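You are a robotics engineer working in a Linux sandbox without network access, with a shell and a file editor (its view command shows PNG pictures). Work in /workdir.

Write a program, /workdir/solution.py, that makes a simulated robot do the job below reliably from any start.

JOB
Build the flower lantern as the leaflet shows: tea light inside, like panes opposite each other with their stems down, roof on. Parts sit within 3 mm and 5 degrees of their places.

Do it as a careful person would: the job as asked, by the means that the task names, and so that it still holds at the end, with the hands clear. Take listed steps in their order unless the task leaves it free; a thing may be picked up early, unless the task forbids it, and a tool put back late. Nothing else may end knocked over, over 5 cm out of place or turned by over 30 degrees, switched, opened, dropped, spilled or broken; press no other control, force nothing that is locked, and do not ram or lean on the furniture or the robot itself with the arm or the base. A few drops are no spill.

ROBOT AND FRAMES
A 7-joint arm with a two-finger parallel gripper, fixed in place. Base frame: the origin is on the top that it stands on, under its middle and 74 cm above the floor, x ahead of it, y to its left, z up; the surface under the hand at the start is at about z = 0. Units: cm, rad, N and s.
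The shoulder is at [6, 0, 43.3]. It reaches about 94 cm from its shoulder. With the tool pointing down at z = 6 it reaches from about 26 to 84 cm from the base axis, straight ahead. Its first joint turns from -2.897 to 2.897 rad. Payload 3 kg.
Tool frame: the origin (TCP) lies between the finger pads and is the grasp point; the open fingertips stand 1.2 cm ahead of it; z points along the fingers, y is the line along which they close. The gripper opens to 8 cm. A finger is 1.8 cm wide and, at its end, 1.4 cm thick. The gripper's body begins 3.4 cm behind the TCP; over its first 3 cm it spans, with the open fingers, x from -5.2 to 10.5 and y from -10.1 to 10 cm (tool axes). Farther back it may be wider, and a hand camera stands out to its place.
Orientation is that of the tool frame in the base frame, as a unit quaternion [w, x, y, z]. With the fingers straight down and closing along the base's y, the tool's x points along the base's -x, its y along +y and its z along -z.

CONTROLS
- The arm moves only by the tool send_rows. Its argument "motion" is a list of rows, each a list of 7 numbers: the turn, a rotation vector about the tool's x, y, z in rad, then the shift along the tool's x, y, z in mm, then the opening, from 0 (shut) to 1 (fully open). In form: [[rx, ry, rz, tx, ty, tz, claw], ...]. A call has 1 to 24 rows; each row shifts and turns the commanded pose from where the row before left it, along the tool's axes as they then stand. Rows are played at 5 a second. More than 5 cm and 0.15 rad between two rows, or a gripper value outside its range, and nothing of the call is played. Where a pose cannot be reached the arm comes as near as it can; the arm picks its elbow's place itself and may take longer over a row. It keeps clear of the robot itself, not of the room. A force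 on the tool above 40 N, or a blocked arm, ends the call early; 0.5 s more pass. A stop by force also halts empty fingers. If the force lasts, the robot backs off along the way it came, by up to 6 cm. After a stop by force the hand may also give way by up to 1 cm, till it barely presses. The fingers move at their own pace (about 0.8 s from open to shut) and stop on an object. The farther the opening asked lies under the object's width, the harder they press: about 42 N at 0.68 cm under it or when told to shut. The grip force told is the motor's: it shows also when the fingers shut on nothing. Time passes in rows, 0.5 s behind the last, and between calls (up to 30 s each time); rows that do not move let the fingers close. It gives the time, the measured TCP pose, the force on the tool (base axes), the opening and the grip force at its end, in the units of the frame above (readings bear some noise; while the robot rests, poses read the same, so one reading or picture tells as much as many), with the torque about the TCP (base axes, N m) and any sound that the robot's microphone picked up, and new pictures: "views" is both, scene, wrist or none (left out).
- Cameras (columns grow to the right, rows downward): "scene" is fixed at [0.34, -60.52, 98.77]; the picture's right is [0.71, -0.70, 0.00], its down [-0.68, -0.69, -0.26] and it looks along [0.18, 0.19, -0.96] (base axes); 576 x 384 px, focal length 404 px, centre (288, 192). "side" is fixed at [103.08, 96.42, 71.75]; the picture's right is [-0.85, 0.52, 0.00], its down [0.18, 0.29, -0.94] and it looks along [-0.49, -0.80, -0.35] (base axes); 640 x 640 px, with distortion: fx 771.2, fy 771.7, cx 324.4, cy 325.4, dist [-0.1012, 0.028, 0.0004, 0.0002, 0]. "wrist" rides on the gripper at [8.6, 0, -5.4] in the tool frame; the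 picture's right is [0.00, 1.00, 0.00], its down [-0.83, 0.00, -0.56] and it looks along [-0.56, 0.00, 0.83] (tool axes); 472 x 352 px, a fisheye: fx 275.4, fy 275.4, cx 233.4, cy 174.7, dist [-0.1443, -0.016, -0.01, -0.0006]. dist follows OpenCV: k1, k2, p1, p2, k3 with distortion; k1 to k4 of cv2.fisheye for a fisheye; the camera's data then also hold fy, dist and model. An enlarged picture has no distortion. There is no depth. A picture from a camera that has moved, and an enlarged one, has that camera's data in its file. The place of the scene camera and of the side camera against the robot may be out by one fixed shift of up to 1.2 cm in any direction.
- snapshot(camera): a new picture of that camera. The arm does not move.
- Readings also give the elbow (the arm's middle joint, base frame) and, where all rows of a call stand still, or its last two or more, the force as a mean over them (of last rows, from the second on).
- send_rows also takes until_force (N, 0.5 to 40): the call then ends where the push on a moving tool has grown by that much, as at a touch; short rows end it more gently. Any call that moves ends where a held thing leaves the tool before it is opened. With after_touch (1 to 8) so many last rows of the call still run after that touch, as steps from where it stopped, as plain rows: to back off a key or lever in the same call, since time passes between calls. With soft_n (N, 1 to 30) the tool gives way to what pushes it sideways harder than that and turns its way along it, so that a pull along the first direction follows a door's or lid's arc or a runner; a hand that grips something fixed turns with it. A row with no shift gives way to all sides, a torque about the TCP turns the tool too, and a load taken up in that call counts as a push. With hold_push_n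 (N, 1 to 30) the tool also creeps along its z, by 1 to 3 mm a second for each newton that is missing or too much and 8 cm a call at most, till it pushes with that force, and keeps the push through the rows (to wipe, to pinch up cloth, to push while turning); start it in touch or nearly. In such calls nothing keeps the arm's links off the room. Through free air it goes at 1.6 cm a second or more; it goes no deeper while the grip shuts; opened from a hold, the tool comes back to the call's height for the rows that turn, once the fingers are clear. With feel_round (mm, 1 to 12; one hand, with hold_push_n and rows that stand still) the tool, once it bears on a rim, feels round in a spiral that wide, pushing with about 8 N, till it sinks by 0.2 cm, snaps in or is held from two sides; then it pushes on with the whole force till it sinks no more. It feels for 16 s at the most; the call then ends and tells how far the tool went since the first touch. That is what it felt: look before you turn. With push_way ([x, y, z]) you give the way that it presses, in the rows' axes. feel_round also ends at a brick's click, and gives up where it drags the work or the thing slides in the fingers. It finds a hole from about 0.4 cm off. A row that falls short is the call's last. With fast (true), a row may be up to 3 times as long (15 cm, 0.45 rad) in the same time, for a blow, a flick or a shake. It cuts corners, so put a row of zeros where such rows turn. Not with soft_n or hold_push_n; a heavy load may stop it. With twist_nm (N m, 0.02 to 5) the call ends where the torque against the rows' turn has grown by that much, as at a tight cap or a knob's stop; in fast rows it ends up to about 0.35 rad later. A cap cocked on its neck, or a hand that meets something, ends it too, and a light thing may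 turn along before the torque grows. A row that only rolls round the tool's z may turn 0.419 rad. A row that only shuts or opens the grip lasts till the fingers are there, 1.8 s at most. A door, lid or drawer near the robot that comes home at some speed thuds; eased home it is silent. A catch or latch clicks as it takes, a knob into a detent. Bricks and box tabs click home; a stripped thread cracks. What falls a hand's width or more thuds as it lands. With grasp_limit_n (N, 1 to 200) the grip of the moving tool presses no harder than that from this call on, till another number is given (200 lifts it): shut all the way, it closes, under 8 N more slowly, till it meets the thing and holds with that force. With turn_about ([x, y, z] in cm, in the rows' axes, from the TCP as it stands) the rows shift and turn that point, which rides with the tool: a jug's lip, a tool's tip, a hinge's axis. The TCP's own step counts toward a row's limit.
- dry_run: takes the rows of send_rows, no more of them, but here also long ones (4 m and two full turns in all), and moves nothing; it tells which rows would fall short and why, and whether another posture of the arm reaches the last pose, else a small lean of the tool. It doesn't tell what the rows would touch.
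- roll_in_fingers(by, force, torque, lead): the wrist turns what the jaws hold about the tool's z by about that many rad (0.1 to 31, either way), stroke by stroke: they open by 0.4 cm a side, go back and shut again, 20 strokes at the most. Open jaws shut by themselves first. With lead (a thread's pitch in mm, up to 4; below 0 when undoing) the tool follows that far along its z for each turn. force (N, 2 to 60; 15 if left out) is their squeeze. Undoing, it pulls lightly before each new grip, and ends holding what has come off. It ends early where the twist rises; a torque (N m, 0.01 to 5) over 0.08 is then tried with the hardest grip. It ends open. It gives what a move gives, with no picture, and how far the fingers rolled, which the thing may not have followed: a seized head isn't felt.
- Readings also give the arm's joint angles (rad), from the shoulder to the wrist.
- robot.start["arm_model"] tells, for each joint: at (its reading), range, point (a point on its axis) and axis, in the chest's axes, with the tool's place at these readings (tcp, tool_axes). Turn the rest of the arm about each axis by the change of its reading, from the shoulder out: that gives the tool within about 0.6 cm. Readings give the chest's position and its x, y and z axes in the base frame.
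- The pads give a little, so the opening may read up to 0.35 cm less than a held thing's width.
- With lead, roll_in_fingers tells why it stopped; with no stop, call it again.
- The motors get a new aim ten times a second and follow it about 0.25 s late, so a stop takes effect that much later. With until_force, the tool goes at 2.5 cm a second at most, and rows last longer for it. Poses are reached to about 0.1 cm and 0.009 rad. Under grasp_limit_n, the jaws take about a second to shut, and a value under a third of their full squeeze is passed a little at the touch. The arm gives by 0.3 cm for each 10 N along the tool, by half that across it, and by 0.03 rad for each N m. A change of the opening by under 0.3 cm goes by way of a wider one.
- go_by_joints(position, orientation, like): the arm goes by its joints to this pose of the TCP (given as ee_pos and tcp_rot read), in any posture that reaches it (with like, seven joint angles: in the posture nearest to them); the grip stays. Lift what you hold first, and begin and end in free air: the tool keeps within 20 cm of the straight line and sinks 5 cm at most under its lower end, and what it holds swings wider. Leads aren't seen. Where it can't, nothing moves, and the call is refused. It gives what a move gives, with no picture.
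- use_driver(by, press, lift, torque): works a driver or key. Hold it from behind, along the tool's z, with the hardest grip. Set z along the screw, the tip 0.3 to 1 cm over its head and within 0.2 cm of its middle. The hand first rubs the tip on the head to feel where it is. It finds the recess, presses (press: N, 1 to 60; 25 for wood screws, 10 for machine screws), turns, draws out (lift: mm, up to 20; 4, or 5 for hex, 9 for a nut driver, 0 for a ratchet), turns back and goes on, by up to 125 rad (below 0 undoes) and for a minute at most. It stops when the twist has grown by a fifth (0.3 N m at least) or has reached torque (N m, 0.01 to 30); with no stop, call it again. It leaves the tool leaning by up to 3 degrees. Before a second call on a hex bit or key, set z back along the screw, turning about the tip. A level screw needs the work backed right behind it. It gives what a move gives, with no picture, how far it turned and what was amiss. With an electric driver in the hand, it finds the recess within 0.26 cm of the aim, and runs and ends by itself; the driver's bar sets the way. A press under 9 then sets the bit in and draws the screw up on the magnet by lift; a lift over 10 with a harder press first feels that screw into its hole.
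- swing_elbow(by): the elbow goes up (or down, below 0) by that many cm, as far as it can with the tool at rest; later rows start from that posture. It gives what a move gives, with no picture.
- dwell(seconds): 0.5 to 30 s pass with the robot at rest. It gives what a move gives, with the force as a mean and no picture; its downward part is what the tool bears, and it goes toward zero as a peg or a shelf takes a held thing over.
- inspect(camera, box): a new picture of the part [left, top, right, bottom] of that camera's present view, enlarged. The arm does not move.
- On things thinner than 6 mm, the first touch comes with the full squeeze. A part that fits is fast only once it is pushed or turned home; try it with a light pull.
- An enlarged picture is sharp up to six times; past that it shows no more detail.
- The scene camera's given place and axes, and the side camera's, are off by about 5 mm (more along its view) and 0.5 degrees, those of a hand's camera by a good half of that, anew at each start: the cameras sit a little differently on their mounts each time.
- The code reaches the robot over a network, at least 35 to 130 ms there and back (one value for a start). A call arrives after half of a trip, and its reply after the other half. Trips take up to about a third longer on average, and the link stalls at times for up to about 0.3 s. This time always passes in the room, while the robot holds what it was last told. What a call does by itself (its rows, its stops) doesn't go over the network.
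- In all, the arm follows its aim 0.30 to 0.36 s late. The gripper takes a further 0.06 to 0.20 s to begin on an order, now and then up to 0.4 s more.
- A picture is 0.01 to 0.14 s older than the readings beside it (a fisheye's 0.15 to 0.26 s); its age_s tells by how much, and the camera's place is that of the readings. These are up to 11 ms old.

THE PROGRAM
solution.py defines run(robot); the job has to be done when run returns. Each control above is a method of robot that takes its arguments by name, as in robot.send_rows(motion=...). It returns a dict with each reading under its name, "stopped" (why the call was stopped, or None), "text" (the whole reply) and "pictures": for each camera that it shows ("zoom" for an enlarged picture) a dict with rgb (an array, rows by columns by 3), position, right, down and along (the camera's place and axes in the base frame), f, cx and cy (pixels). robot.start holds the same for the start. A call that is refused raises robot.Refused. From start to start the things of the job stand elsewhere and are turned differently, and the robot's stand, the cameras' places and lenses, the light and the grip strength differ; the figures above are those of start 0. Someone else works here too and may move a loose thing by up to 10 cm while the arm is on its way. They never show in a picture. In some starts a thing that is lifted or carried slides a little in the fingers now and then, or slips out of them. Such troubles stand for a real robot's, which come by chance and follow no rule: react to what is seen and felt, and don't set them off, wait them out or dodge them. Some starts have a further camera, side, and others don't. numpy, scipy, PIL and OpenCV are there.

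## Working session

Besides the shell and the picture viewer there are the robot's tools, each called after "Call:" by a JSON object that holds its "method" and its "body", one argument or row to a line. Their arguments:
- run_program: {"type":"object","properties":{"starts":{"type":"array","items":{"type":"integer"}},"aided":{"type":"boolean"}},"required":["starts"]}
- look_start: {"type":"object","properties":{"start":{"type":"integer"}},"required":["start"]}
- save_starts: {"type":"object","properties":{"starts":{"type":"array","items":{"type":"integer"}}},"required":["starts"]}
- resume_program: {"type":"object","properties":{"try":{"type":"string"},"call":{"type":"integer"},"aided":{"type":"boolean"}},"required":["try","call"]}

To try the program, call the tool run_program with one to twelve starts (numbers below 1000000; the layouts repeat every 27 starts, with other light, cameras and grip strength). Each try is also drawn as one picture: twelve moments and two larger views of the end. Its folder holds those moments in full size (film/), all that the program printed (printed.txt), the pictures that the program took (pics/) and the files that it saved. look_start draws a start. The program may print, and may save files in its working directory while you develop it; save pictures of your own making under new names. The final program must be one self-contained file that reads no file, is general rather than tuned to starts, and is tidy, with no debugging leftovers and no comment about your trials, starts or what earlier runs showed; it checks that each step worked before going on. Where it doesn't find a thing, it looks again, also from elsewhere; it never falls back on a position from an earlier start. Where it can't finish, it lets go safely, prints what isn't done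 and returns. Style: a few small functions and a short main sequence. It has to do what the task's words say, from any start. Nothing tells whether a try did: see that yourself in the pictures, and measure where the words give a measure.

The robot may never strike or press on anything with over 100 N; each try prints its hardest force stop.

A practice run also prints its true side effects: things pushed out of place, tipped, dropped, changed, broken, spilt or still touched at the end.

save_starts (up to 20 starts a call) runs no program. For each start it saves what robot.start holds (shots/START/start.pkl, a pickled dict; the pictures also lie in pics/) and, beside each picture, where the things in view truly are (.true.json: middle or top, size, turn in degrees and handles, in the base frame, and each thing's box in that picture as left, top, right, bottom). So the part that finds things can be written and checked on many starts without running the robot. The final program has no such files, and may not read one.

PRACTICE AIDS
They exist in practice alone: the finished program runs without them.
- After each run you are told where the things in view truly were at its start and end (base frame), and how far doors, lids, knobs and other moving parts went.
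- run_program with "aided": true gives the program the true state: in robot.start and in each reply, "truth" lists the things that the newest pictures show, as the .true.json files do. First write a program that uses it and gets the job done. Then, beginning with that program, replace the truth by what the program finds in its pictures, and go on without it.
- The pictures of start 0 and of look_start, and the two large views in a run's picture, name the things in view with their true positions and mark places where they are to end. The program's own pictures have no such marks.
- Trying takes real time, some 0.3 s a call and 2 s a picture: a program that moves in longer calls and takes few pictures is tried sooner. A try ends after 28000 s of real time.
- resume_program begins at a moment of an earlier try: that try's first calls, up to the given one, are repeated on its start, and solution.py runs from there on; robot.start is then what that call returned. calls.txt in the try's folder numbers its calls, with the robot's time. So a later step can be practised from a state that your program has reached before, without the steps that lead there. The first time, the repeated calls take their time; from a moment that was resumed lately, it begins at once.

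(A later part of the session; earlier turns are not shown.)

```bash
cd /workdir && ls && wc -l src/*.py && cat src/f_job.py
```

```text
dev
log.txt
pics
runs
shots
solution.py
src
src_old
src_v15
src_v18
start0
  182 src/a_kin.py
  187 src/b_arm.py
  243 src/c_see.py
  175 src/d_kit.py
  250 src/e_bench.py
  224 src/f_job.py
 1261 total


# ---------------------------------------------------------------- building

RISE = 4.4  # the hand pauses this far over a grip
SLIDES = [pose(z=-drop) for drop in np.arange(0, 3.1, 0.3)]


class Builder(Bench):
    """Picks parts up and sets them in their seats."""

    def __init__(self, robot):
        super().__init__(robot)
        self.calibrated, self.whim, self.origin, self.gripped = False, 0.0, None, None

    def plan_seat(self, in_hand, targets, near, skip=None):
        """The handiest of the (seat, pose) targets for a part held so: score, seat, pose and the posture above it."""
        boxes, plans = self.boxes(skip), [(-np.inf, None, None, None)]
        for lift, cost in ((3.2, 0), (1.6, 0.1)):
            for seat, T in targets:
                way = [moved(self.base.place @ T, z=h) @ inv(in_hand) for h in (seat.depth + lift, seat.depth / 2, 0)]
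                score, q = best_posture(way, boxes, np.zeros((0, 4)), near)
                plans.append((score - cost, seat, T, q))
            if max(p[0] for p in plans) > 0.15:
                break
        return max(plans, key=lambda p: p[0])

    def plan_grip(self, part, targets):
        """The best grip with which the part can be both taken and set in, and the posture above it."""
        boxes, fingers, picks = self.boxes(part), finger_balls(part.kind.width + 1.7), []
        for grip, cost in part.kind.grips:
            score, q = best_posture([moved(part.place @ grip, z=RISE), part.place @ grip], boxes, fingers, self.arm.q)
            picks.append((score - cost + self.arm.rng.normal(0, self.whim), grip, q))
        plans = []
        for score, grip, q in sorted(picks, key=lambda p: -p[0]):
            if score == -np.inf or sum(p[0] > -np.inf for p in plans) >= 5:
                break
            plans.append((score + self.plan_seat(inv(grip), targets, q, part)[0], grip, q))
        score, grip, q = max(plans, key=lambda p: p[0], default=(-np.inf, None, None))
        if score == -np.inf:
            raise Trouble(f"the {part.kind.name} can't be gripped so that it can be set in")
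        return grip, q

    def see_held(self):
        """Checks that the part is still in the fingers, and measures how it sits there."""
        part, arm = self.held, self.arm
        if arm.width < part.kind.width / 2:
            raise Trouble(f"the {part.kind.name} has slipped out")
        part.place = arm.at @ self.gripped
        view, spread = self.picture(part), (0.15, 0.05, 0.1, 0.01, 0.03, 0.02)
        slides = [self.gripped @ slide @ inv(self.gripped) for slide in SLIDES]
        swings = [nudge([0, 0, 0, 0, turn, 0]) @ slide for turn in np.arange(-0.4, 0.41, 0.08) for slide in slides[::2]]
        if (self.locate(part, view, spread, slides + [self.in_hand @ inv(self.gripped)], arm.at)
                or self.locate(part, view, spread, swings, arm.at)):
            self.in_hand = inv(arm.at) @ part.place
        part.place = arm.at @ self.in_hand

    def pick(self, part, targets):
        arm, kind = self.arm, part.kind
        grip, q = self.plan_grip(part, targets)
        arm.grip(kind.width + 1.7)
        arm.travel(q, self.boxes(), self.riders())
        arm.line(moved(part.place @ grip, z=RISE))
        view = self.picture(part)
        guesses = LEANS if kind in PANES else STAY
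        if part in self.found:
            guesses = STAY + [self.search(part, view, CLOSE_BY, part.place)]
        if not self.locate(part, view, (0.2, 0.2, 0, 0.003, 0.003, 0.03), guesses):
            raise Trouble(f"the {kind.name} isn't where it was")
        arm.line(moved(part.place @ grip, z=RISE - 0.7))
        if not arm.line(part.place @ grip, step=0.5, until_force=7):
            raise Trouble(f"the fingers don't get round the {kind.name}")
        if not kind.width * 0.6 < arm.grip(0) < kind.width + 0.3:
            arm.grip(kind.width + 1.7)
            raise Trouble(f"the fingers missed the {kind.name}")
        self.take_away(part)
        self.held, self.origin = part, part.place
        self.in_hand = self.gripped = inv(arm.at) @ part.place
        arm.line(moved(arm.aim, *RISE * part.place[:3, 2]), step=0.7)
        self.see_held()
        short = self.origin[2, 3] + RISE - part.place[2, 3]
        if short > 0.7:
            arm.line(moved(arm.aim, z=min(short, 2.5)), step=0.7)

    def lower(self, T, depth):
        """Lowers the held part by feel into a seat that is so deep; tells whether it went home."""
        arm = self.arm

        def off():
            return (arm.at @ self.in_hand - T)[:3, 3]

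        free = arm.line(moved(T, z=depth + 0.6) @ inv(self.in_hand), step=0.5, until_force=4)
        for _ in range(3):
            if free and np.linalg.norm(off()[:2]) > 0.04:
                free = arm.line(moved(arm.aim, *(-0.8 * off()[:2]), -0.1), until_force=4)
        free = free and arm.line(moved(arm.aim, z=depth - 0.6 - off()[2]), step=0.1, until_force=4, rest=2)
        if free and off()[2] > 1.2:
            free = arm.line(moved(arm.aim, z=0.7 - off()[2]), step=0.5, until_force=8, rest=2)
        free = free and arm.line(moved(arm.aim, z=-1.2 - off()[2]), step=0.1, until_force=5, rest=2)
        return not free and off()[2] < 0.25 + 0.04 * depth and arm.width > self.held.kind.width / 2

    def let_go(self):
        part, self.stray, self.held = self.held, self.held, None
        part.place = self.arm.at @ self.in_hand
        self.arm.grip(part.kind.width + 1.2)
        self.arm.line(moved(self.arm.aim, z=RISE + 0.6), step=1)

    def put(self, targets):
        """Sets the held part into one of the targets, looking anew and searching round it at each try."""
        arm, part, planned = self.arm, self.held, None
        for tries in range(20):
            while planned is None or np.linalg.norm(turn_of(inv(planned) @ self.in_hand)) > 0.08:
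                planned = self.in_hand
                score, seat, T, q = self.plan_seat(planned, targets, arm.q)
                if score == -np.inf:
                    raise Trouble(f"the {part.kind.name}'s seat can't be reached")
                arm.travel(q, self.boxes(), self.riders())
                arm.rest()
                self.see_held()
            if not self.locate(self.base, self.picture(self.base), (0.1, 0.1, 0, 0, 0, 0.01), reaches=(8, 5, 3, 2)):
                raise Trouble("the base isn't where it was")
            reach, turn = 0.06 * np.sqrt(max(tries - 1, 0)), 2.4 * tries
            if self.lower(moved(self.base.place @ T, reach * np.cos(turn), reach * np.sin(turn)), seat.depth):
                self.let_go()
                return self.seated(part.kind, [(seat, T)])
            arm.line(moved(arm.aim, z=max(1, seat.depth + 1.4 + T[2, 3] - (arm.at @ self.in_hand)[2, 3])), step=0.7)
            self.see_held()
        raise Trouble(f"the {part.kind.name} doesn't go in")

    def at_home(self, part, depth, view):
        """Whether a picture shows a part where it belongs in a seat that is so deep, rather than standing proud."""
        home, heights = part.place, [pose(z=h) for h in np.arange(0, min(depth, 3) + 0.1, 0.25)]
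        seen = self.locate(part, view, SNUG, heights, reaches=(6, 4, 2, 2))
        miss, part.place = inv(home) @ part.place, home
        if part.kind in PANES:  # seen edge-on from afar, the empty grooves have much the same edges
            _, aside, above = (inv(home) @ view.camera)[:3, 3]
            seen = seen and (abs(aside) > 4 or above < 22)
        if part.kind is LIGHT:  # the empty ring has much the same edges, but is dark
            seen = seen and np.median(view.sample(view.smooth, view.project(carry(home, circle(1.2, 1.8))))) > (
                1.2 * np.median(view.sample(view.smooth, view.project(carry(home, circle(3.3, 0))))))
        return seen and np.linalg.norm(miss[:2, 3]) < 0.25 and miss[2, 3] < 0.35 and np.linalg.norm(miss[:2, 2]) < 0.06

    def seated(self, kind, targets):
        """The seat among the targets in which such a part is seen at home, from here or else from other sides."""
        parts, first = {seat: Thing(kind, self.base.place @ T) for seat, T in targets}, yaw_of(self.arm.at)
        for look in range(4):
            if look:
                self.view_from(self.base.middle() + 7 * UP, 28, first + 1.9 * look + np.array([-1, -0.7, -0.4]))
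            view = self.picture(*parts.values())
            for seat, part in parts.items():
                if self.at_home(part, seat.depth, view):
                    self.base.parts.append(part)
                    self.missing, self.stray = [t for t in self.missing if t is not self.stray], None
                    return seat

    def regroup(self):
        """After a trouble: backs off, notes whether the part is still held, and looks at everything again."""
        arm = self.arm
        arm.rest()
        if self.held and arm.width < self.held.kind.width / 2:
            self.stray, self.held = self.held, None
        if self.stray and self.stray.kind.spots and self.stray not in self.missing:
            self.stray.place = np.eye(4)
            self.missing.append(self.stray)
        if arm.at[2, 3] < 38:
            arm.line(moved(arm.aim, z=min(38 - arm.at[2, 3], 14) if self.found else 38 - arm.at[2, 3]), step=1.5)
        if not self.calibrated:
            self.survey([self.base, self.leaflet])
            self.calibrate()
            self.calibrated = True
        self.survey(self.found + self.missing)
        if self.stray in self.found:
            self.stray = None
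        self.take_stock(self.holder)
        self.take_stock(self.rack)
        if self.stray and sum(t.kind is self.stray.kind for t in self.things()) == self.stray.kind.count:
            self.stray = None

    def install(self, kind, seats):
        """Brings a part of this kind into one of the seats, starting over after a trouble; gives that seat."""
        targets = [(seat, T) for seat in seats for T in seat.poses]
        for attempt in range(6):
            self.whim = 0.04 * attempt
            try:
                if attempt or not self.calibrated:
                    self.regroup()
                if not self.held and not self.stray:
                    if not self.loose(kind):
                        raise Trouble(f"no {kind.name} is to be seen")
                    self.pick(max(self.loose(kind), key=lambda t: np.linalg.norm(t.middle() - SHOULDER)), targets)
                seat = self.put(targets) if self.held else self.seated(kind, targets)
                if seat:
                    return seat
                raise Trouble(f"the {kind.name} isn't seen in its seat")
            except (Trouble, self.robot.Refused) as trouble:
                print("Trouble:", trouble)
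        raise Trouble(f"the {kind.name} isn't in its place")

    def leave(self):
        """Sets down what is still held where it came from, and takes the hand clear."""
        if self.held and self.arm.width > self.held.kind.width / 2:
            seat = Seat([inv(self.base.place) @ self.origin], 2.2)
            try:
                self.put([(seat, seat.poses[0])])
            except Trouble:
                if self.held:
                    self.arm.line(moved(self.arm.aim, z=-self.arm.at[2, 3]), step=0.3, until_force=4)
                    self.let_go()
        self.arm.line(moved(self.arm.aim, z=5))


def run(robot):
    builder, sockets = Builder(robot), list(SOCKETS)
    steps = [(LIGHT, [RING])] + [(POST, sockets)] * 4
    steps += [(FERN, [GROOVES[0]]), (FERN, [GROOVES[2]]), (DAISY, [GROOVES[1]]), (DAISY, [GROOVES[3]]), (ROOF, [TOP])]
    try:
        while steps:
            kind, seats = steps[0]
            seats.remove(builder.install(kind, seats))
            steps.pop(0)
        print("The lantern is built.")
    except Trouble as trouble:
        print(f"Not finished, as {trouble}. Still to set in:", ", ".join(kind.name for kind, _ in steps))
    builder.leave()
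```

```bash
cd /workdir && cat src/a_kin.py src/b_arm.py
```

```text
"""Builds the flower lantern: tea light, four posts, two fern panes, two daisy panes, roof.

The hand's camera finds each thing by its colours and measures it by its edges. Each part is gripped from above,
measured again in the fingers, carried on a clear path, lowered into its seat by feel and checked in a picture.
After a trouble the robot looks at the whole table anew and takes the step again. Units: cm, rad, N.
"""
from dataclasses import dataclass
from functools import cached_property
from itertools import chain

import cv2
import numpy as np
from scipy.spatial.transform import Rotation

UP = np.array([0.0, 0.0, 1.0])
QUARTER = np.pi / 2


# ---------------------------------------------------------------- poses

def spin(axis, angle):
    """Rotation matrices about x (0), y (1) or z (2) for an array of angles."""
    angle = np.asarray(angle, float)
    i, j = (axis + 1) % 3, (axis + 2) % 3
    R = np.zeros(angle.shape + (3, 3))
    R[..., axis, axis] = 1
    R[..., i, i] = R[..., j, j] = np.cos(angle)
    R[..., j, i] = np.sin(angle)
    R[..., i, j] = -np.sin(angle)
    return R


def pose(x=0.0, y=0.0, z=0.0, yaw=0.0, R=None):
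    T = np.eye(4)
    T[:3, :3] = spin(2, yaw) if R is None else R
    T[:3, 3] = x, y, z
    return T


def hand_down(x, y, z, yaw, lean=0.0):
    """Tool pose with the fingers down and the camera toward yaw; lean raises the camera's side."""
    return pose(x, y, z, R=spin(2, yaw) @ spin(0, np.pi) @ spin(1, lean))


def moved(T, x=0.0, y=0.0, z=0.0):
    return pose(x, y, z) @ T


def nudge(step):
    """Small pose change from a shift and a rotation vector."""
    return pose(*step[:3], R=Rotation.from_rotvec(step[3:]).as_matrix())


def turn_of(R):
    return Rotation.from_matrix(R[:3, :3]).as_rotvec()


def carry(T, points):
    return np.asarray(points, float) @ T[:3, :3].T + T[:3, 3]


def yaw_of(T):
    return np.arctan2(T[1, 0], T[0, 0])


def wrap(angle, period=2 * np.pi):
    return (angle + period / 2) % period - period / 2


inv = np.linalg.inv


# ---------------------------------------------------------------- the arm's geometry

SHOULDER = np.array([6.0, 0.0, 43.3])
UPPER_ARM = np.array([8.25, 0.0, 31.6])
FOREARM = np.array([-8.25, 0.0, 38.4])
WRIST = np.array([-8.8, 0.0, 20.7])
LIMITS = np.array([[-2.86, 2.86], [-1.72, 1.72], [-2.86, 2.86], [0.55, 3.03],
                   [-2.86, 2.86], [-0.57, 3.12], [-3.64, 2.07]])


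def link_frames(q):
    """Axes and origins of the seven links, for rows of joint angles."""
    R, p, frames = np.eye(3), np.broadcast_to(SHOULDER, (len(q), 3)), []
    for i, offset in enumerate((None, None, None, UPPER_ARM, FOREARM, None, WRIST)):
        if offset is not None:
            p = p + R @ offset
        R = R @ spin(1 if i % 2 else 2, q[:, i])
        frames.append((R, p))
    return frames


def tool_at(q):
    R, p = link_frames(np.array([q]))[-1]
    return pose(*p[0], R=R[0])


def postures(T, step=0.06):
    """The joint solutions for a tool pose, in steps of the last joint's angle; in finer steps where they are few."""
    roll = np.arange(-3.55, 2.0, step)
    R6 = T[:3, :3] @ spin(2, -roll)
    reach = T[:3, 3] - R6 @ WRIST - SHOULDER
    a, b = np.linalg.norm(UPPER_ARM), np.linalg.norm(FOREARM)
    found = []
    with np.errstate(invalid="ignore"):
        q4 = np.arccos(((reach ** 2).sum(1) - a * a - b * b) / (2 * a * b))
        q4 += np.arcsin(UPPER_ARM[0] / a) - np.arcsin(FOREARM[0] / b)
        v4 = spin(1, -q4) @ UPPER_ARM + FOREARM
        v6 = np.einsum("nji,nj->ni", R6, reach)
        for side in (1, -1):
            q6 = side * np.arccos(v4[:, 2] / np.hypot(v6[:, 0], v6[:, 2])) - np.arctan2(v6[:, 0], v6[:, 2])
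            q6 = wrap(q6 - 1.3) + 1.3
            v5 = np.einsum("nij,nj->ni", spin(1, q6), v6)
            q5 = wrap(np.arctan2(0, v4[:, 0]) - np.arctan2(v5[:, 1], v5[:, 0]))
            R3 = R6 @ spin(1, -q6) @ spin(2, -q5) @ spin(1, -q4)
            for s in (1, -1):
                found.append(np.stack([np.arctan2(s * R3[:, 1, 2], s * R3[:, 0, 2]), s * np.arccos(R3[:, 2, 2]),
                                       np.arctan2(s * R3[:, 2, 1], -s * R3[:, 2, 0]), q4, q5, q6, roll], 1))
    q = np.concatenate(found)
    q = q[limit_margin(q) > 0]
    return q if len(q) >= 30 or step < 0.02 else postures(T, step / 5)


def limit_margin(q):
    return np.minimum(q - LIMITS[:, 0], LIMITS[:, 1] - q).min(-1)


def balls(start, end, radius, n):
    return np.column_stack([np.linspace(start, end, n), np.full(n, radius)])


COLUMN = np.vstack([balls((6, 0, 16), (6, 0, 43), 6.2, 8), balls((-3, 0, 14), (5, 0, 12), 7.5, 3)])
LINK_BALLS = {1: balls((0, -6, 0), (0, 6, 0), 6.0, 3),
              2: balls((0, 0, 8), (0, 0, 24), 6.0, 4),
              3: np.vstack([balls((0, -6, 0), (0, 6, 0), 6.0, 3), balls((-8.25, 0, 8), (-8.25, 0, 17), 6.0, 3)]),
              4: np.vstack([balls((0, 8, -18), (0, 8, -6), 3.0, 4), balls((0, 6, 0), (0, 0, 0), 5.0, 3)]),
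              5: balls((-8.8, 0, -4), (-8.8, 0, 8), 4.6, 4)}
HAND_BALLS = np.vstack([balls((x, -8.3, z), (x, 8.3, z), 1.9, 7) for x in (-1.3, 1.3) for z in (-5.3, -8.5)]
                       + [balls((-3.5, 0, -5.2), (-3.5, 0, -11), 1.8, 3), balls((3, 0, -10), (8, 0, -7.5), 1.5, 3),
                          balls((9.2, -1, -6.3), (9.2, 1, -6.3), 2.4, 2)])
SELF_GAP = 3.2  # the robot keeps this far from itself, as these spheres measure it


def finger_balls(opening):
    return np.array([[0, s * (opening / 2 + out), z, r]
                     for s in (1, -1) for out, z, r in ((0.7, 0.4, 0.9), (1.2, -2.0, 1.2))])


def arm_balls(q, riders=None):
    """Spheres (centre, radius) that cover each moving link; the riders go with the tool."""
    frames = link_frames(q)
    parts = dict(LINK_BALLS)
    parts[6] = HAND_BALLS if riders is None else np.vstack([HAND_BALLS, riders])
    return {i: (np.einsum("nij,kj->nki", frames[i][0], b[:, :3]) + frames[i][1][:, None], b[:, 3])
            for i, b in parts.items()}


def self_clearance(spheres):
    n = len(spheres[1][0])
    column = (np.broadcast_to(COLUMN[:, :3], (n, len(COLUMN), 3)), COLUMN[:, 3])
    gap = np.full(n, np.inf)
    for i, others in ((4, (column, spheres[1])), (5, (column, spheres[1], spheres[2])),
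                      (6, (column, spheres[1], spheres[2], spheres[3]))):
        centres, radii = spheres[i]
        for c, r in others:
            d = np.linalg.norm(centres[:, :, None] - c[:, None], axis=-1) - radii[:, None] - r
            gap = np.minimum(gap, d.min((1, 2)))
    return gap


def box_gaps(centres, radii, boxes):
    """For each row of spheres, its gap to each of the boxes, which are given as (pose, half sizes)."""
    gaps = []
    for T, half in boxes:
        d = np.abs((centres - T[:3, 3]) @ T[:3, :3]) - half
        gaps.append((np.linalg.norm(np.maximum(d, 0), axis=-1) + np.minimum(d.max(-1), 0) - radii).min(1))
    return np.column_stack(gaps)


MOUNT = [(pose(-2.5, 4.2, 8.5), np.array([17.6, 16.9, 1.5])), (pose(-17, 17, 70), np.array([3.0, 3.0, 60.0])),
         (pose(0, 0, 3.5), np.array([9.5, 9.5, 3.5]))]


# ---------------------------------------------------------------- planning

class Trouble(Exception):
    """A step didn't work."""


ROOM, FAR = 66.0, 86.0  # beyond ROOM from its foot the arm may meet a wall, and beyond FAR that is likely


def outreach(centres, radii):
    return (np.hypot(centres[..., 0], centres[..., 1]) + radii).max(-1)


def hand_outreach(T):
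    return outreach(carry(T, HAND_BALLS[:, :3]), HAND_BALLS[:, 3])


def gaps(q, boxes, riders=None, links=(3, 4, 5, 6)):
    """For rows of joint angles: the arm's outreach, and its gaps (cm) to itself, the table, its mount and each box."""
    spheres = arm_balls(q, riders)
    centres = np.concatenate([spheres[i][0] for i in links], 1)
    radii = np.concatenate([spheres[i][1] for i in links])
    own, table = self_clearance(spheres) - SELF_GAP, (centres[..., 2] - radii).min(1)
    return outreach(centres, radii), np.column_stack([own, table, box_gaps(centres, radii, MOUNT + boxes)])


def hand_gap(T, boxes, riders):
    """Least gap (cm) of the hand to the table, and of the hand and what rides with it to the boxes."""
    spheres = np.vstack([HAND_BALLS, riders])
    centres = carry(T, spheres[:, :3])
    table = (centres[:, 2] - spheres[:, 3])[:len(HAND_BALLS)].min()
    return min(box_gaps(centres[None], spheres[:, 3], MOUNT + boxes).min(), table)


def best_posture(way, boxes, riders, near):
    """The posture for the first pose of a short way that leaves most room along it, with a score (-inf: none)."""
    gap = min(hand_gap(T, boxes, riders) for T in way)
    if gap < 0.4:
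        return -np.inf, None
    first = q = postures(way[0])
    margin = np.full(len(q), np.inf)
    for T in way:
        options = postures(T)
        if not len(options) or not len(q):
            return -np.inf, None
        jumps = np.linalg.norm(q[:, None] - options, axis=-1)
        q = options[jumps.argmin(1)]
        free = np.minimum(limit_margin(q), gaps(q, boxes, links=(3, 4, 5))[1].min(1) / 12)
        margin = np.minimum(margin, np.where(jumps.min(1) < 0.7, free, -1))
    score = np.minimum(margin, 0.2) + 0.1 * np.minimum(margin, 0.6) + 0.04 * min(gap, 2.5)
    score -= 0.015 * np.linalg.norm(first - near, axis=1) + 0.02 * np.abs(first[:, 2])
    score -= 0.04 * max(hand_outreach(way[0]) - FAR, 0)
    score[margin < 0.02] = -np.inf
    return score.max(), first[score.argmax()]


def between(a, b, step=0.04):
    return np.linspace(a, b, int(np.abs(b - a).max() / step) + 2)


def raised(q, height):
    options = np.vstack([postures(moved(tool_at(q), z=height)), q + 9])
    return options[np.linalg.norm(options - q, axis=1).argmin()]


def path_length(path):
    q = np.vstack([between(a, b, 0.2) for a, b in zip(path, path[1:])])
    tips = link_frames(q)[-1][1]
    return np.linalg.norm(np.diff(tips, axis=0), axis=1).sum() + 5 * np.linalg.norm(np.diff(q, axis=0), axis=1).sum()


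def joint_path(start, goal, boxes, riders, rng, gap=3.5):
    """Postures that lead to the goal along clear straight lines in joint space: over the top, else by RRT-connect."""
    ends = np.array([start, goal])
    end_reach, end_gaps = gaps(ends, boxes, riders)

    def free(q):
        reach, found = gaps(q, boxes, riders)
        away = np.linalg.norm(q[:, None] - ends, axis=-1, keepdims=True)
        need = np.minimum(end_gaps - 0.4 + 3 * away, gap - 1 + away).min(1)
        return reach.max() < max(ROOM, *end_reach) + 2 and (found >= np.minimum(need, gap)).all()

    def clear(a, b):
        q = between(a, b)
        return limit_margin(b) > -0.02 and all(free(q[k::3]) for k in (1, 0, 2) if len(q) > k)

    def shorten(path):
        reach = next(j for j in range(len(path) - 1, 0, -1) if j == 1 or clear(path[0], path[j]))
        return path[:1] + (shorten(path[reach:]) if reach < len(path) - 1 else path[-1:])

    def ladder(q):
        tree = [[q]]
        for height in (4, 4, 5, 7):
            up = raised(tree[-1][-1], height)
            tree += [tree[-1] + [up]] * bool(clear(tree[-1][-1], up))
        return tree

    def grow(tree, target, stride):
        branch = min(tree, key=lambda c: np.linalg.norm(c[-1] - target))
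        q = branch[-1] + (target - branch[-1]) * min(1, stride / (np.linalg.norm(target - branch[-1]) + 1e-9))
        if clear(branch[-1], q):
            tree.append(branch + [q])
            return tree[-1]

    if clear(start, goal):
        return [goal]
    trees = ladder(start), ladder(goal)
    found = [a + b[::-1] for a in trees[0] for b in trees[1] if clear(a[-1], b[-1])]
    for n in range(0 if found else 2000):
        target = start + (goal - start) * rng.random() + rng.normal(0, 0.25 + n / 1500, 7)
        ours = grow(trees[n % 2], np.clip(target, LIMITS[:, 0] + 0.05, LIMITS[:, 1] - 0.05), rng.uniform(0.2, 1.5))
        theirs = ours and grow(trees[1 - n % 2], ours[-1], np.inf)
        if theirs:
            path = ours + theirs[-2::-1]
            found.append(shorten(path[::-1] if n % 2 else path))
        if len(found) >= 8 or found and n > 200:
            break
    if not found:
        raise Trouble("there is no clear path")
    return shorten(min(found, key=path_length))[1:]


# ---------------------------------------------------------------- moving

class Arm:
    """The robot, with the pose that it was last told (aim) and the pose that it reads (at)."""

    def __init__(self, robot):
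        self.robot, self.opening, self.rng = robot, 8.0, np.random.default_rng(0)
        self.read(robot.start)
        self.aim = self.at

    def read(self, reply):
        self.reply, self.q, self.width = reply, np.array(reply["joint angles"]), reply["width"]
        self.at = pose(*reply["ee_pos"], R=Rotation.from_quat(np.roll(reply["tcp_rot"], -1)).as_matrix())
        self.force = np.array(reply["contact_force"])
        return reply

    def send(self, rows, **options):
        """Play rows of (turn, shift in cm); tells whether they ran to their end."""
        for i in range(0, len(rows), 24):
            motion = [[*map(float, r[:3]), *map(float, 10 * r[3:]), self.opening / 8] for r in rows[i:i + 24]]
            reply = self.read(self.robot.send_rows(motion=motion, **options))
            if reply["stopped"] or "out of reach" in reply["text"]:
                self.aim = self.at
                return False
        return True

    def line(self, T, step=2.0, rest=1, **options):
        """Go straight to a pose, by step cm a row; tells whether it got there without a stop."""
        turn, shift, R = turn_of(inv(self.aim) @ T), T[:3, 3] - self.aim[:3, 3], self.aim[:3, :3]
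        n = int(max(np.linalg.norm(shift) / step, np.linalg.norm(turn) / 0.1)) + 1
        rows = [np.r_[turn / n, shift / n @ R @ Rotation.from_rotvec(turn * i / n).as_matrix()] for i in range(n)]
        self.aim = T
        return self.send(rows + [np.zeros(6)] * rest, **options)

    def rest(self):
        self.read(self.robot.dwell(seconds=0.5))

    def grip(self, opening):
        self.opening = opening
        self.send([np.zeros(6)] * (1 if opening else 3))
        return self.width

    def by_joints(self, q):
        """Go by the joints to a posture; a refused move is made in two halves."""
        T = tool_at(q)
        turn = np.roll(Rotation.from_matrix(T[:3, :3]).as_quat(), 1)
        try:
            self.read(self.robot.go_by_joints(position=T[:3, 3].tolist(), orientation=turn.tolist(), like=q.tolist()))
        except self.robot.Refused:
            if np.abs(q - self.q).max() < 0.3:
                raise Trouble("the arm finds no way there")
            self.by_joints((self.q + q) / 2)
            return self.by_joints(q)
        self.aim = T
        if self.reply["stopped"]:
            self.aim = self.at
            raise Trouble(f"the arm was stopped on its way ({self.reply['stopped']})")

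    def travel(self, goal, boxes, riders):
        """Go to a posture on a clear path."""
        for q in joint_path(self.q, goal, boxes, riders, self.rng):
            for via in between(self.q, q, 1.2)[1:]:
                self.by_joints(via)
```

```bash
cd /workdir && cat src/c_see.py src/d_kit.py
```

```text
# ---------------------------------------------------------------- pictures

class View:
    """A picture with its lens and the pose (camera) of the camera that took it."""

    def __init__(self, picture, camera=None):
        self.picture, self.f = picture, picture["f"]
        axes = np.column_stack([picture["right"], picture["down"], picture["along"]])
        given = pose(*picture["position"], R=Rotation.from_matrix(axes).as_matrix())
        self.camera = given if camera is None else camera
        self.rgb = np.asarray(picture["rgb"], np.float32)
        self.size = np.array(self.rgb.shape[1::-1])
        self.smooth = cv2.GaussianBlur(np.sqrt(self.rgb + 8), (0, 0), 0.8)

    def project(self, points):
        """Pixels of points in the base frame; those out of the lens's sight come out far off the picture."""
        p = self.picture
        x, y, z = np.moveaxis(carry(inv(self.camera), points), -1, 0)
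        radius = np.hypot(x, y) + 1e-9
        angle = np.arctan2(radius, z)
        k = p.get("dist", np.zeros(5))
        if p.get("model") == "fisheye":
            bent, widest = angle * np.polyval([*k[3::-1], 1], angle ** 2), 1.15
        else:
            r = np.tan(np.minimum(angle, 1.4))
            bent, widest = r * np.polyval([k[4], k[1], k[0], 1], r ** 2), 1.3
        scale = np.where(angle < widest, bent, 50.0) / radius
        return np.stack([p["f"] * x * scale + p["cx"], p.get("fy", p["f"]) * y * scale + p["cy"]], -1)

    def shows(self, pixels, border=2):
        return ((pixels > border) & (pixels < self.size - border)).all(-1)

    def sample(self, image, pixels):
        flat = (pixels - 0.5).astype(np.float32).reshape(-1, 2)
        rows = -(-len(flat) // 1000)
        padded = np.resize(flat, (rows, 1000, 2))
        values = cv2.remap(image, padded, None, cv2.INTER_LINEAR, borderMode=cv2.BORDER_REPLICATE)
        return values.reshape(rows * 1000, -1)[:len(flat)].reshape(pixels.shape[:-1] + image.shape[2:])

    @cached_property
    def tones(self):
        """For each pixel: brightness, red over green and green over blue against the table's white, and roughness."""
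        log = np.log(cv2.GaussianBlur(self.rgb, (0, 0), 0.7) + 6)
        tones = np.dstack([log.mean(2), log[..., 0] - log[..., 1], log[..., 1] - log[..., 2]])
        grey = tones[(np.abs(tones[..., 1:]) < 0.15).all(2) & (tones[..., 0] > 3)]
        white = np.median(grey[grey[:, 0] >= np.median(grey[:, 0])], 0) if len(grey) else 0
        slope = np.hypot(*np.gradient(cv2.GaussianBlur(tones[..., 0], (0, 0), 0.7)))
        return np.dstack([tones - white, slope / (slope + 0.015)]).astype(np.float32)


# ---------------------------------------------------------------- rough search by colour

# Each tone's middle and spread in the four measures of View.tones.
TONES = {"pale": ((0.0, 0.0, 0.0, 0), (0.6, 0.07, 0.09, 9)),
         "bare": ((0.0, 0.0, 0.0, 0), (0.8, 0.06, 0.07, 0.55)),
         "rim": ((-0.15, 0.01, 0.02, 0.8), (0.6, 0.06, 0.08, 0.35)),
         "flame": ((-0.2, 0.06, 0.2, 0), (0.5, 0.08, 0.14, 9)),
         "slate": ((-0.95, -0.05, -0.07, 0), (0.55, 0.08, 0.08, 9)),
         "ink": ((-1.2, 0.0, 0.0, 0), (0.6, 0.1, 0.1, 9)),
         "wood": ((-0.55, 0.18, 0.29, 0), (0.8, 0.12, 0.15, 9)),
         "copper": ((-0.7, 0.48, 0.5, 0), (0.9, 0.2, 0.3, 9)),
         "green": ((-0.9, -0.12, 0.3, 0), (1.2, 0.16, 0.25, 9)),
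         "pink": ((-0.8, 0.45, -0.03, 0), (1.2, 0.35, 0.15, 9))}
CELL = 0.5
GROUND = np.stack(np.meshgrid(np.arange(-40, 105, CELL), np.arange(-100, 100, CELL), [0.0], indexing="ij"), -1)[:, :, 0]


def likeness(tones, name):
    middle, spread = np.float32(TONES[name])
    return np.exp(-(((tones - middle) / spread) ** 2).sum(-1))


def spot_scores(view, spots, yaws):
    """How well a pattern of coloured spots matches the picture, for each yaw and each place on the table."""
    scores = np.ones((len(yaws),) + GROUND.shape[:2], np.float32)
    for name, points in spots.items():
        layers, image = {}, likeness(view.tones, name)
        for z in set(points[:, 2]):
            pixels = view.project(GROUND + z * UP)
            layers[z] = np.where(view.shows(pixels), view.sample(image, pixels), np.float32(0.15))
        for score, yaw in zip(scores, yaws):
            shifts = np.rint(carry(pose(yaw=yaw), points)[:, :2] / -CELL).astype(int)
            score *= sum(np.roll(layers[z], s, (0, 1)) for s, z in zip(shifts, points[:, 2])) / len(points)
    return scores.reshape(len(yaws), -1)


def likely_places(view, kind, taken, count=4):
    """The poses on the table, outside the boxes that are taken, at which a kind's colours match the picture best."""
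    yaws, points = np.arange(0, 2 * np.pi / kind.turns - 0.01, 0.1), GROUND.reshape(-1, 3)
    scores = spot_scores(view, kind.spots, yaws)
    best = scores.max(0) * (box_gaps(points[:, None] + UP, 0, taken).min(1) > 0.7 * min(kind.half[:2]))
    for _ in range(count):
        i = best.argmax()
        yield pose(*points[i], yaws[scores[:, i].argmax()])
        best[np.linalg.norm(points - points[i], axis=1) < 5] = 0


# ---------------------------------------------------------------- shapes and their edges

def rectangle(a, b, z, x=0.0, y=0.0):
    return np.array([[x + a, y + b, z], [x - a, y + b, z], [x - a, y - b, z], [x + a, y - b, z]])


def circle(radius, z, n=36):
    t = np.arange(n) * 2 * np.pi / n
    return np.column_stack([radius * np.cos(t), radius * np.sin(t), np.full(n, z)])


def loop(corners):
    return list(zip(corners, np.roll(corners, -1, 0)))


def prism(low, high):
    return loop(low) + loop(high) + list(zip(low, high))


def solid(low, high):
    """Outward planes (normal, distance) of the convex body between two outlines, drawn in a little."""
    normals = np.vstack([np.cross(np.roll(low, -1, 0) - low, high - low), -UP, UP])
    normals /= np.linalg.norm(normals, axis=1)[:, None]
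    return normals, (normals * np.vstack([low, low[0], high[0]])).sum(1) - 0.03


def hidden(eye, points, solids):
    """Which points lie behind or in one of the convex solids, as seen from the eye."""
    out = np.zeros(len(points), bool)
    for normals, distances in solids:
        rate, gap = (points - eye) @ normals.T, distances - normals @ eye
        t = gap / np.where(np.abs(rate) < 1e-9, 1e-9, rate)
        out |= np.maximum(np.where(rate <= -1e-9, t, 0).max(1), 0) < np.minimum(np.where(rate > -1e-9, t, 1).min(1), 1)
    return out


def dots(edges, spacing):
    """Rows of (point, direction) along some edges."""
    rows = [np.zeros((0, 6))]
    for a, b in edges:
        length = np.linalg.norm(b - a)
        n = max(1, int(length / spacing))
        rows.append(np.hstack([np.linspace(a, b, n + 2)[1:-1], np.tile((b - a) / length, (n, 1))]))
    return np.vstack(rows)


class Shape:
    """The solids that a part is made of, and points along its edges; the fine ones count only from close by."""

    def __init__(self, solids, plain, fine=np.zeros((0, 6))):
        self.solids, self.fine = solids, np.arange(len(plain) + len(fine)) >= len(plain)
        self.points, self.along = np.hsplit(np.vstack([plain, fine]), 2)


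def in_sight(view, points, others):
    """Which points the picture shows, past the other (shape, pose) pairs."""
    seen = view.shows(view.project(points), 3)
    for shape, T in others:
        seen &= ~hidden(carry(inv(T), view.camera[:3, 3]), carry(inv(T), points), shape.solids)
    return seen


def edges_in_sight(view, shapes, others):
    """Of these (shape, pose) pairs, the edge points that the picture shows, and their directions."""
    points = np.vstack([carry(T, shape.points) for shape, T in shapes])
    along = np.vstack([shape.along @ T[:3, :3].T for shape, T in shapes])
    close = np.linalg.norm(points - view.camera[:3, 3], axis=1) < 21
    seen = in_sight(view, points, shapes + others) & (close | ~np.concatenate([shape.fine for shape, _ in shapes]))
    return points[seen], along[seen]


def across(view, points, along):
    """The pixels of edge points, and the picture's directions along and across their edges."""
    pixels = view.project(points)
    tangent = view.project(points + 0.05 * along) - pixels
    tangent /= np.linalg.norm(tangent, axis=-1, keepdims=True) + 1e-6
    return pixels, tangent, tangent[..., ::-1] * [1, -1]


def clearest(view, points, along, moves):
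    """Which of many moves lays some edge points on the picture's clearest edges."""
    if not len(points):
        return 0
    stride, turns = len(points) // 160 + 1, moves[:, :3, :3].transpose(0, 2, 1)
    pixels, _, normal = across(view, points[::stride] @ turns + moves[:, None, :3, 3], along[::stride] @ turns)
    contrast = ((view.sample(view.smooth, pixels + normal) - view.sample(view.smooth, pixels - normal)) ** 2).sum(-1)
    return (contrast / (contrast + 0.6)).sum(1).argmax()


def edges_near(view, points, along, reach):
    """The picture's edges that run along each edge point, within reach (pixels): offsets and contrasts (0: none)."""
    pixels, tangent, normal = across(view, points, along)
    steps = np.arange(-2 * reach - 1, 2 * reach + 2) / 2
    strips = [view.sample(view.smooth, (pixels + s * tangent)[:, None] + steps[:, None] * normal[:, None])
              for s in (-1.5, 0, 1.5)]
    contrast = np.linalg.norm(sum(strips)[:, 2:] - sum(strips)[:, :-2], axis=-1) / 3
    aslant = np.linalg.norm(strips[2] - strips[0], axis=-1)[:, 2:-2] / 3
    left, mid, right = contrast[:, :-2], contrast[:, 1:-1], contrast[:, 2:]
    offsets = steps[2:-2] + 0.25 * np.clip((right - left) / np.maximum(2 * mid - left - right, 1e-6), -1, 1)
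    return offsets, np.where((mid >= left) & (mid > right), np.maximum(mid - 1.2 * aslant, 0), 0)


def match_edges(view, points, along, reach):
    """For each edge point, the nearest clear edge of the picture within reach (pixels): place, normal, strength."""
    pixels, _, normal = across(view, points, along)
    offsets, contrast = edges_near(view, points, along, reach)
    strength = contrast ** 2 / (contrast ** 2 + 0.2 ** 2)
    best = np.arange(len(points)), (strength * np.exp(-(offsets / reach) ** 2)).argmax(1)
    return pixels + offsets[best][:, None] * normal, normal, strength[best]


def share_shown(view, points, along):
    """The share of some edge points that lie on an edge of the picture."""
    offsets, contrast = edges_near(view, points, along, 4)
    slack = np.maximum(1.3, 0.075 * view.f / np.linalg.norm(points - view.camera[:3, 3], axis=1, keepdims=True))
    return (contrast ** 2 / (contrast ** 2 + 0.1 ** 2) * (np.abs(offsets) < slack)).max(1).mean()


def fit(shots, spread, reaches):
    """Finds the numbers, each within about its spread of 0, with which edges come to lie on the pictures' edges.

    A shot is (view, edge points, their directions, move), where move(numbers) tells how the points move.
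    Gives the numbers and the share of the points that found their edge."""
    spread, x = np.asarray(spread, float), np.zeros(len(spread))
    if min(len(points) for _, points, _, _ in shots) < 15:
        return x, 0.0

    def placed():
        return [(view, carry(move(x), points), along @ move(x)[:3, :3].T) for view, points, along, move in shots]

    for reach in reaches:
        target, normal, strength = map(np.concatenate, zip(*[match_edges(*shot, reach) for shot in placed()]))

        def misses(numbers):
            pixels = np.vstack([view.project(carry(move(numbers), points)) for view, points, _, move in shots])
            return ((pixels - target) * normal).sum(1)

        miss, step = misses(x), np.zeros(len(x))
        slope = np.column_stack([(misses(x + 1e-3 * s) - miss) / 1e-3 for s in np.diag(spread)])
        for scale in (1, 0.5, 0.25, 0.25):
            weight = 0.1 * strength / (1 + ((miss + slope @ step) / (scale * reach)) ** 2) ** 2
            step = -np.linalg.solve(slope.T * weight @ slope + np.eye(len(x)), slope.T * weight @ miss + x / spread)
        x = x + step * spread
    return x, np.mean([share_shown(*shot) for shot in placed()])


# ---------------------------------------------------------------- the kit (cm; each frame is under its part's middle)

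DECK, PITCH, SOCKET_FLOOR, POST_LENGTH, PANE_HEIGHT = 2.6, 4.2, 0.95, 12.3, 10.5
EAVES = SOCKET_FLOOR + POST_LENGTH
BOARD = pose(0, -9.65, 0, R=spin(0, np.pi / 3))  # the leaflet's face


def block(a, b, top, bottom=0.0):
    return rectangle(a, b, bottom), rectangle(a, b, top)


def block_shape(a, b, top):
    return Shape([solid(*block(a, b, top))], dots(prism(*block(a, b, top)), 0.25))


def base_shape():
    edges = prism(*block(6.8, 6.8, DECK)) + loop(circle(2.28, 3.1)) + loop(circle(1.96, 3.1))
    for x, y, _ in rectangle(PITCH, PITCH, 0):
        edges += loop(rectangle(0.925, 0.925, DECK - 0.1, x, y))
    return Shape([solid(*block(6.8, 6.8, DECK - 0.1))], dots(edges, 0.25))


def light_shape():
    low, high = circle(1.89, 0, 60), circle(1.88, 1.81, 60)
    flame = solid(circle(0.4, 1.8, 8), circle(0.3, 3.8, 8))
    return Shape([solid(low[::3], high[::3]), flame], dots(loop(low) + loop(high), 0.25))


def post_shape():
    """A square post with a groove in its +x face and one in its +y face."""
    h, g, d = 0.89, 0.25, 0.48
    body = block(h, h, POST_LENGTH)
    outline = [(h, h), (g, h), (g, d), (-g, d), (-g, h), (-h, h), (-h, -h), (h, -h), (h, -g), (d, -g), (d, g), (h, g)]
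    low, high = (np.column_stack([outline, np.full(12, z)]) for z in (0.0, POST_LENGTH))
    lips = [(a, b) for a, b in zip(low, high) if sorted(np.abs(a[:2])) == [g, h]]
    corners = [(a, a + (b - a) * 0.36) for end in body for edge in loop(end) for a, b in (edge, edge[::-1])]
    return Shape([solid(*body)], np.vstack([dots(zip(*body), 0.4), dots(corners, 0.15)]),
                 np.vstack([dots(lips, 0.4), dots(loop(low) + loop(high), 0.12)]))


def pane_shape():
    """The short edges at a pane's corners count much from close by: seen edge-on, they alone tell how it has slid."""
    low, high = block(3.65, 0.2, PANE_HEIGHT)
    rims, seams = loop(low) + loop(high), loop(rectangle(3.25, 0.2, PANE_HEIGHT))[1::2]
    return Shape([solid(low, high)], dots(rims[::2] + list(zip(low, high)), 0.25), dots(rims[1::2] + seams, 0.025))


def roof_shape():
    frame, hood = block(5.87, 5.87, 1.58), (rectangle(4.68, 4.68, 1.58), rectangle(1.29, 1.29, 3.07))
    knob = circle(1.25, 3.1, 12), circle(1.25, 5.6, 12)
    return Shape([solid(*frame), solid(*hood), solid(*knob)], dots(prism(*frame) + prism(*hood), 0.25))


def leaflet_shape():
    edges = loop(rectangle(21, 15, 0, 0, 15)) + loop(rectangle(4.5, 4.5, 0, 15.1, 6.4))
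    edges += [((u, 0.7, 0), (u, 27, 0)) for u in (-10.05, 0, 10.05)] + [((-20, v, 0), (20, v, 0)) for v in (13.9, 27)]
    return Shape([], dots([carry(BOARD, edge) for edge in edges], 0.6))


def hand_shape(width):
    fingers = [solid(rectangle(1.0, 1.6, -3.4, 0, s * (width / 2 + 1.6)),
                     rectangle(1.0, 0.8, 1.3, 0, s * (width / 2 + 0.75))) for s in (1, -1)]
    return Shape(fingers + [solid(*block(2.0, 10, -3.9, -12))], dots([], 1))


def fringe(a, b, z, n=3):
    return np.vstack([np.linspace(p, q, n, endpoint=False) for p, q in loop(rectangle(a, b, z))])


def printed(*places):
    return carry(BOARD, [(u, v, 0) for u, v in places])


def top_grips(yaws, *styles):
    """Grips from above for each (height, lean, how far the TCP stays short), with costs: deep and upright is best."""
    return [(hand_down(0, 0, height, k * 2 * np.pi / yaws, s * lean) @ pose(z=-short),
             0.25 * lean + 0.1 * height + 0.1 * short ** 2)
            for k in range(yaws) for height, lean, short in styles for s in ((1, -1) if lean else (1,))]


@dataclass(eq=False)
class Kind:
    """A sort of thing: its edges, the box round it, how often it repeats in a turn, its colours, its grips."""
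    name: str
    shape: Shape
    half: tuple
    turns: int
    spots: dict = None
    width: float = 0.0
    grips: list = None
    count: int = 1
    plain: float = 0.56  # the share of its edges that a picture must show
    vivid: float = 0.25  # and how well its colours must match when it is searched for

    def spheres(self):
        """Spheres that cover it, in its own frame."""
        grid = [np.linspace(-h, h, int(h / 0.7) + 1) for h in np.maximum(np.array(self.half) - 0.6, 0)]
        centres = np.stack(np.meshgrid(*grid), -1).reshape(-1, 3) + self.half[2] * UP
        return np.column_stack([centres, np.full(len(centres), 1.0)])


BASE = Kind("base", base_shape(), (6.8, 6.8, 1.55), 4,
            {"slate": np.vstack([fringe(6, 6, DECK), circle(3.1, DECK, 4)]), "pale": fringe(8.2, 8.2, 1.3, 4)})
HOLDER = Kind("post holder", block_shape(5.6, 5.6, 3.0), (5.6, 5.6, 1.5), 4,
              {"wood": np.vstack([fringe(4.8, 4.8, 3), circle(1.5, 3, 4)]), "pale": fringe(7.2, 7.2, 1.5, 4)})
RACK = Kind("pane rack", block_shape(5.0, 8.5, 3.0), (5.0, 8.5, 1.5), 2,
            {"wood": fringe(4.4, 7.8, 3, 5), "pale": fringe(6.6, 10.1, 1.5, 4)}, vivid=0.4)
LEAFLET = Kind("leaflet", leaflet_shape(), (21, 9.65, 13.25), 1, {
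    "copper": printed((-5, 9), (3.7, 9), (6.5, 9), (13, 4), (17.2, 4), (13, 9), (17.2, 9)),
    "ink": printed((-17.5, 19), (-15, 19), (-12.5, 19), (10.9, 4), (19.3, 4), (10.9, 9), (19.3, 9)),
    "pale": printed(*[(u, v) for u in (-9.3, -0.7) for v in (4, 9)], *[(u, 15) for u in (-19, -11, -1, 1, 11, 19)])},
    plain=0.5, vivid=0.04)
LIGHT = Kind("tea light", light_shape(), (1.9, 1.9, 1.9), 80,
             {"flame": np.array([2.4 * UP]), "rim": circle(1.9, 1.2, 12), "bare": circle(3.8, 0.5, 12)},
             3.75, top_grips(48, *[(1.45, lean, 0.4 + 0.65 * lean) for lean in (0, 0.3, 0.55, 0.7, 0.8, 0.9)],
                             *[(0.85, lean, 1.0 + 0.65 * lean) for lean in (0.7, 0.8, 0.9)]), plain=0.42)
POST = Kind("post", post_shape(), (0.9, 0.9, POST_LENGTH / 2), 1, None, 1.8,
            top_grips(4, *[(POST_LENGTH - depth, lean, 0) for depth in (2.1, 1.2) for lean in (0, 0.17, 0.33)]),
            count=4, plain=0.64)
PANES = FERN, DAISY = [Kind(name, pane_shape(), (3.65, 0.2, PANE_HEIGHT / 2), 2, None, 0.4,
                            top_grips(2, (PANE_HEIGHT - 2, 0, 0), *[(PANE_HEIGHT - 1.1, lean, 0) for lean in (0, 0.2)]),
                            count=2) for name in ("fern pane", "daisy pane")]
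ROOF = Kind("roof", roof_shape(), (5.9, 5.9, 2.8), 4,
            {"copper": np.vstack([circle(3, 2, 8), rectangle(3.9, 3.9, 2)]), "wood": fringe(5.3, 5.3, 1.6),
             "pale": fringe(7.2, 7.2, 1, 4)}, 2.5, top_grips(12, (4.55, 0, 0), (4.7, 0.2, 0), (4.8, 0.4, 0)), vivid=0.2)

HOLES = [pose(x, y, 1.0) for x, y, _ in rectangle(3, 3, 0)]
SLOTS = [pose(0, y, 0.8) for y in (-6.6, -2.2, 2.2, 6.6)]
SIDES = [pose(yaw=k * QUARTER) for k in range(4)]


@dataclass(eq=False)
class Seat:
    """Where a part goes: poses in the base's frame that are all alike, and how deep it sinks in."""
    poses: list
    depth: float


RING = Seat([pose(z=DECK, yaw=k * np.pi / 6) for k in range(12)], 0.5)
SOCKETS = [Seat([side @ pose(-PITCH, -PITCH, SOCKET_FLOOR)], DECK - SOCKET_FLOOR) for side in SIDES]
GROOVES = [Seat([side @ pose(0, -PITCH, DECK, flip) for flip in (0, np.pi)], EAVES - DECK) for side in SIDES]
TOP = Seat([side @ pose(z=EAVES - 0.97) for side in SIDES], 0.97)


class Thing:
    """One thing at its place, with the parts that stand in it."""

    def __init__(self, kind, place=np.eye(4), parts=()):
        self.kind, self.place, self.parts = kind, place, list(parts)

    def family(self):
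        return [self] + self.parts

    def move(self, move):
        for thing in self.family():
            thing.place = move @ thing.place

    def shapes(self):
        return [(thing.kind.shape, thing.place) for thing in self.family()]

    def outline(self):
        return np.vstack([carry(T, shape.points) for shape, T in self.shapes()])

    def middle(self):
        return carry(self.place, self.kind.half[2] * UP)

    def boxes(self):
        if self.kind is LEAFLET:
            return [(self.place @ BOARD @ pose(0, 15.2, -1.5), (21.5, 15.7, 2.0)),
                    (self.place @ pose(0, 4, 9), (21, 5.7, 9))]
        if self.kind is ROOF:
            return [(self.place @ pose(z=1.1), (5.9, 5.9, 1.1)), (self.place @ pose(z=2.8), (1.5, 1.5, 2.8))]
        return [(self.place @ pose(z=self.kind.half[2]), self.kind.half)]
```

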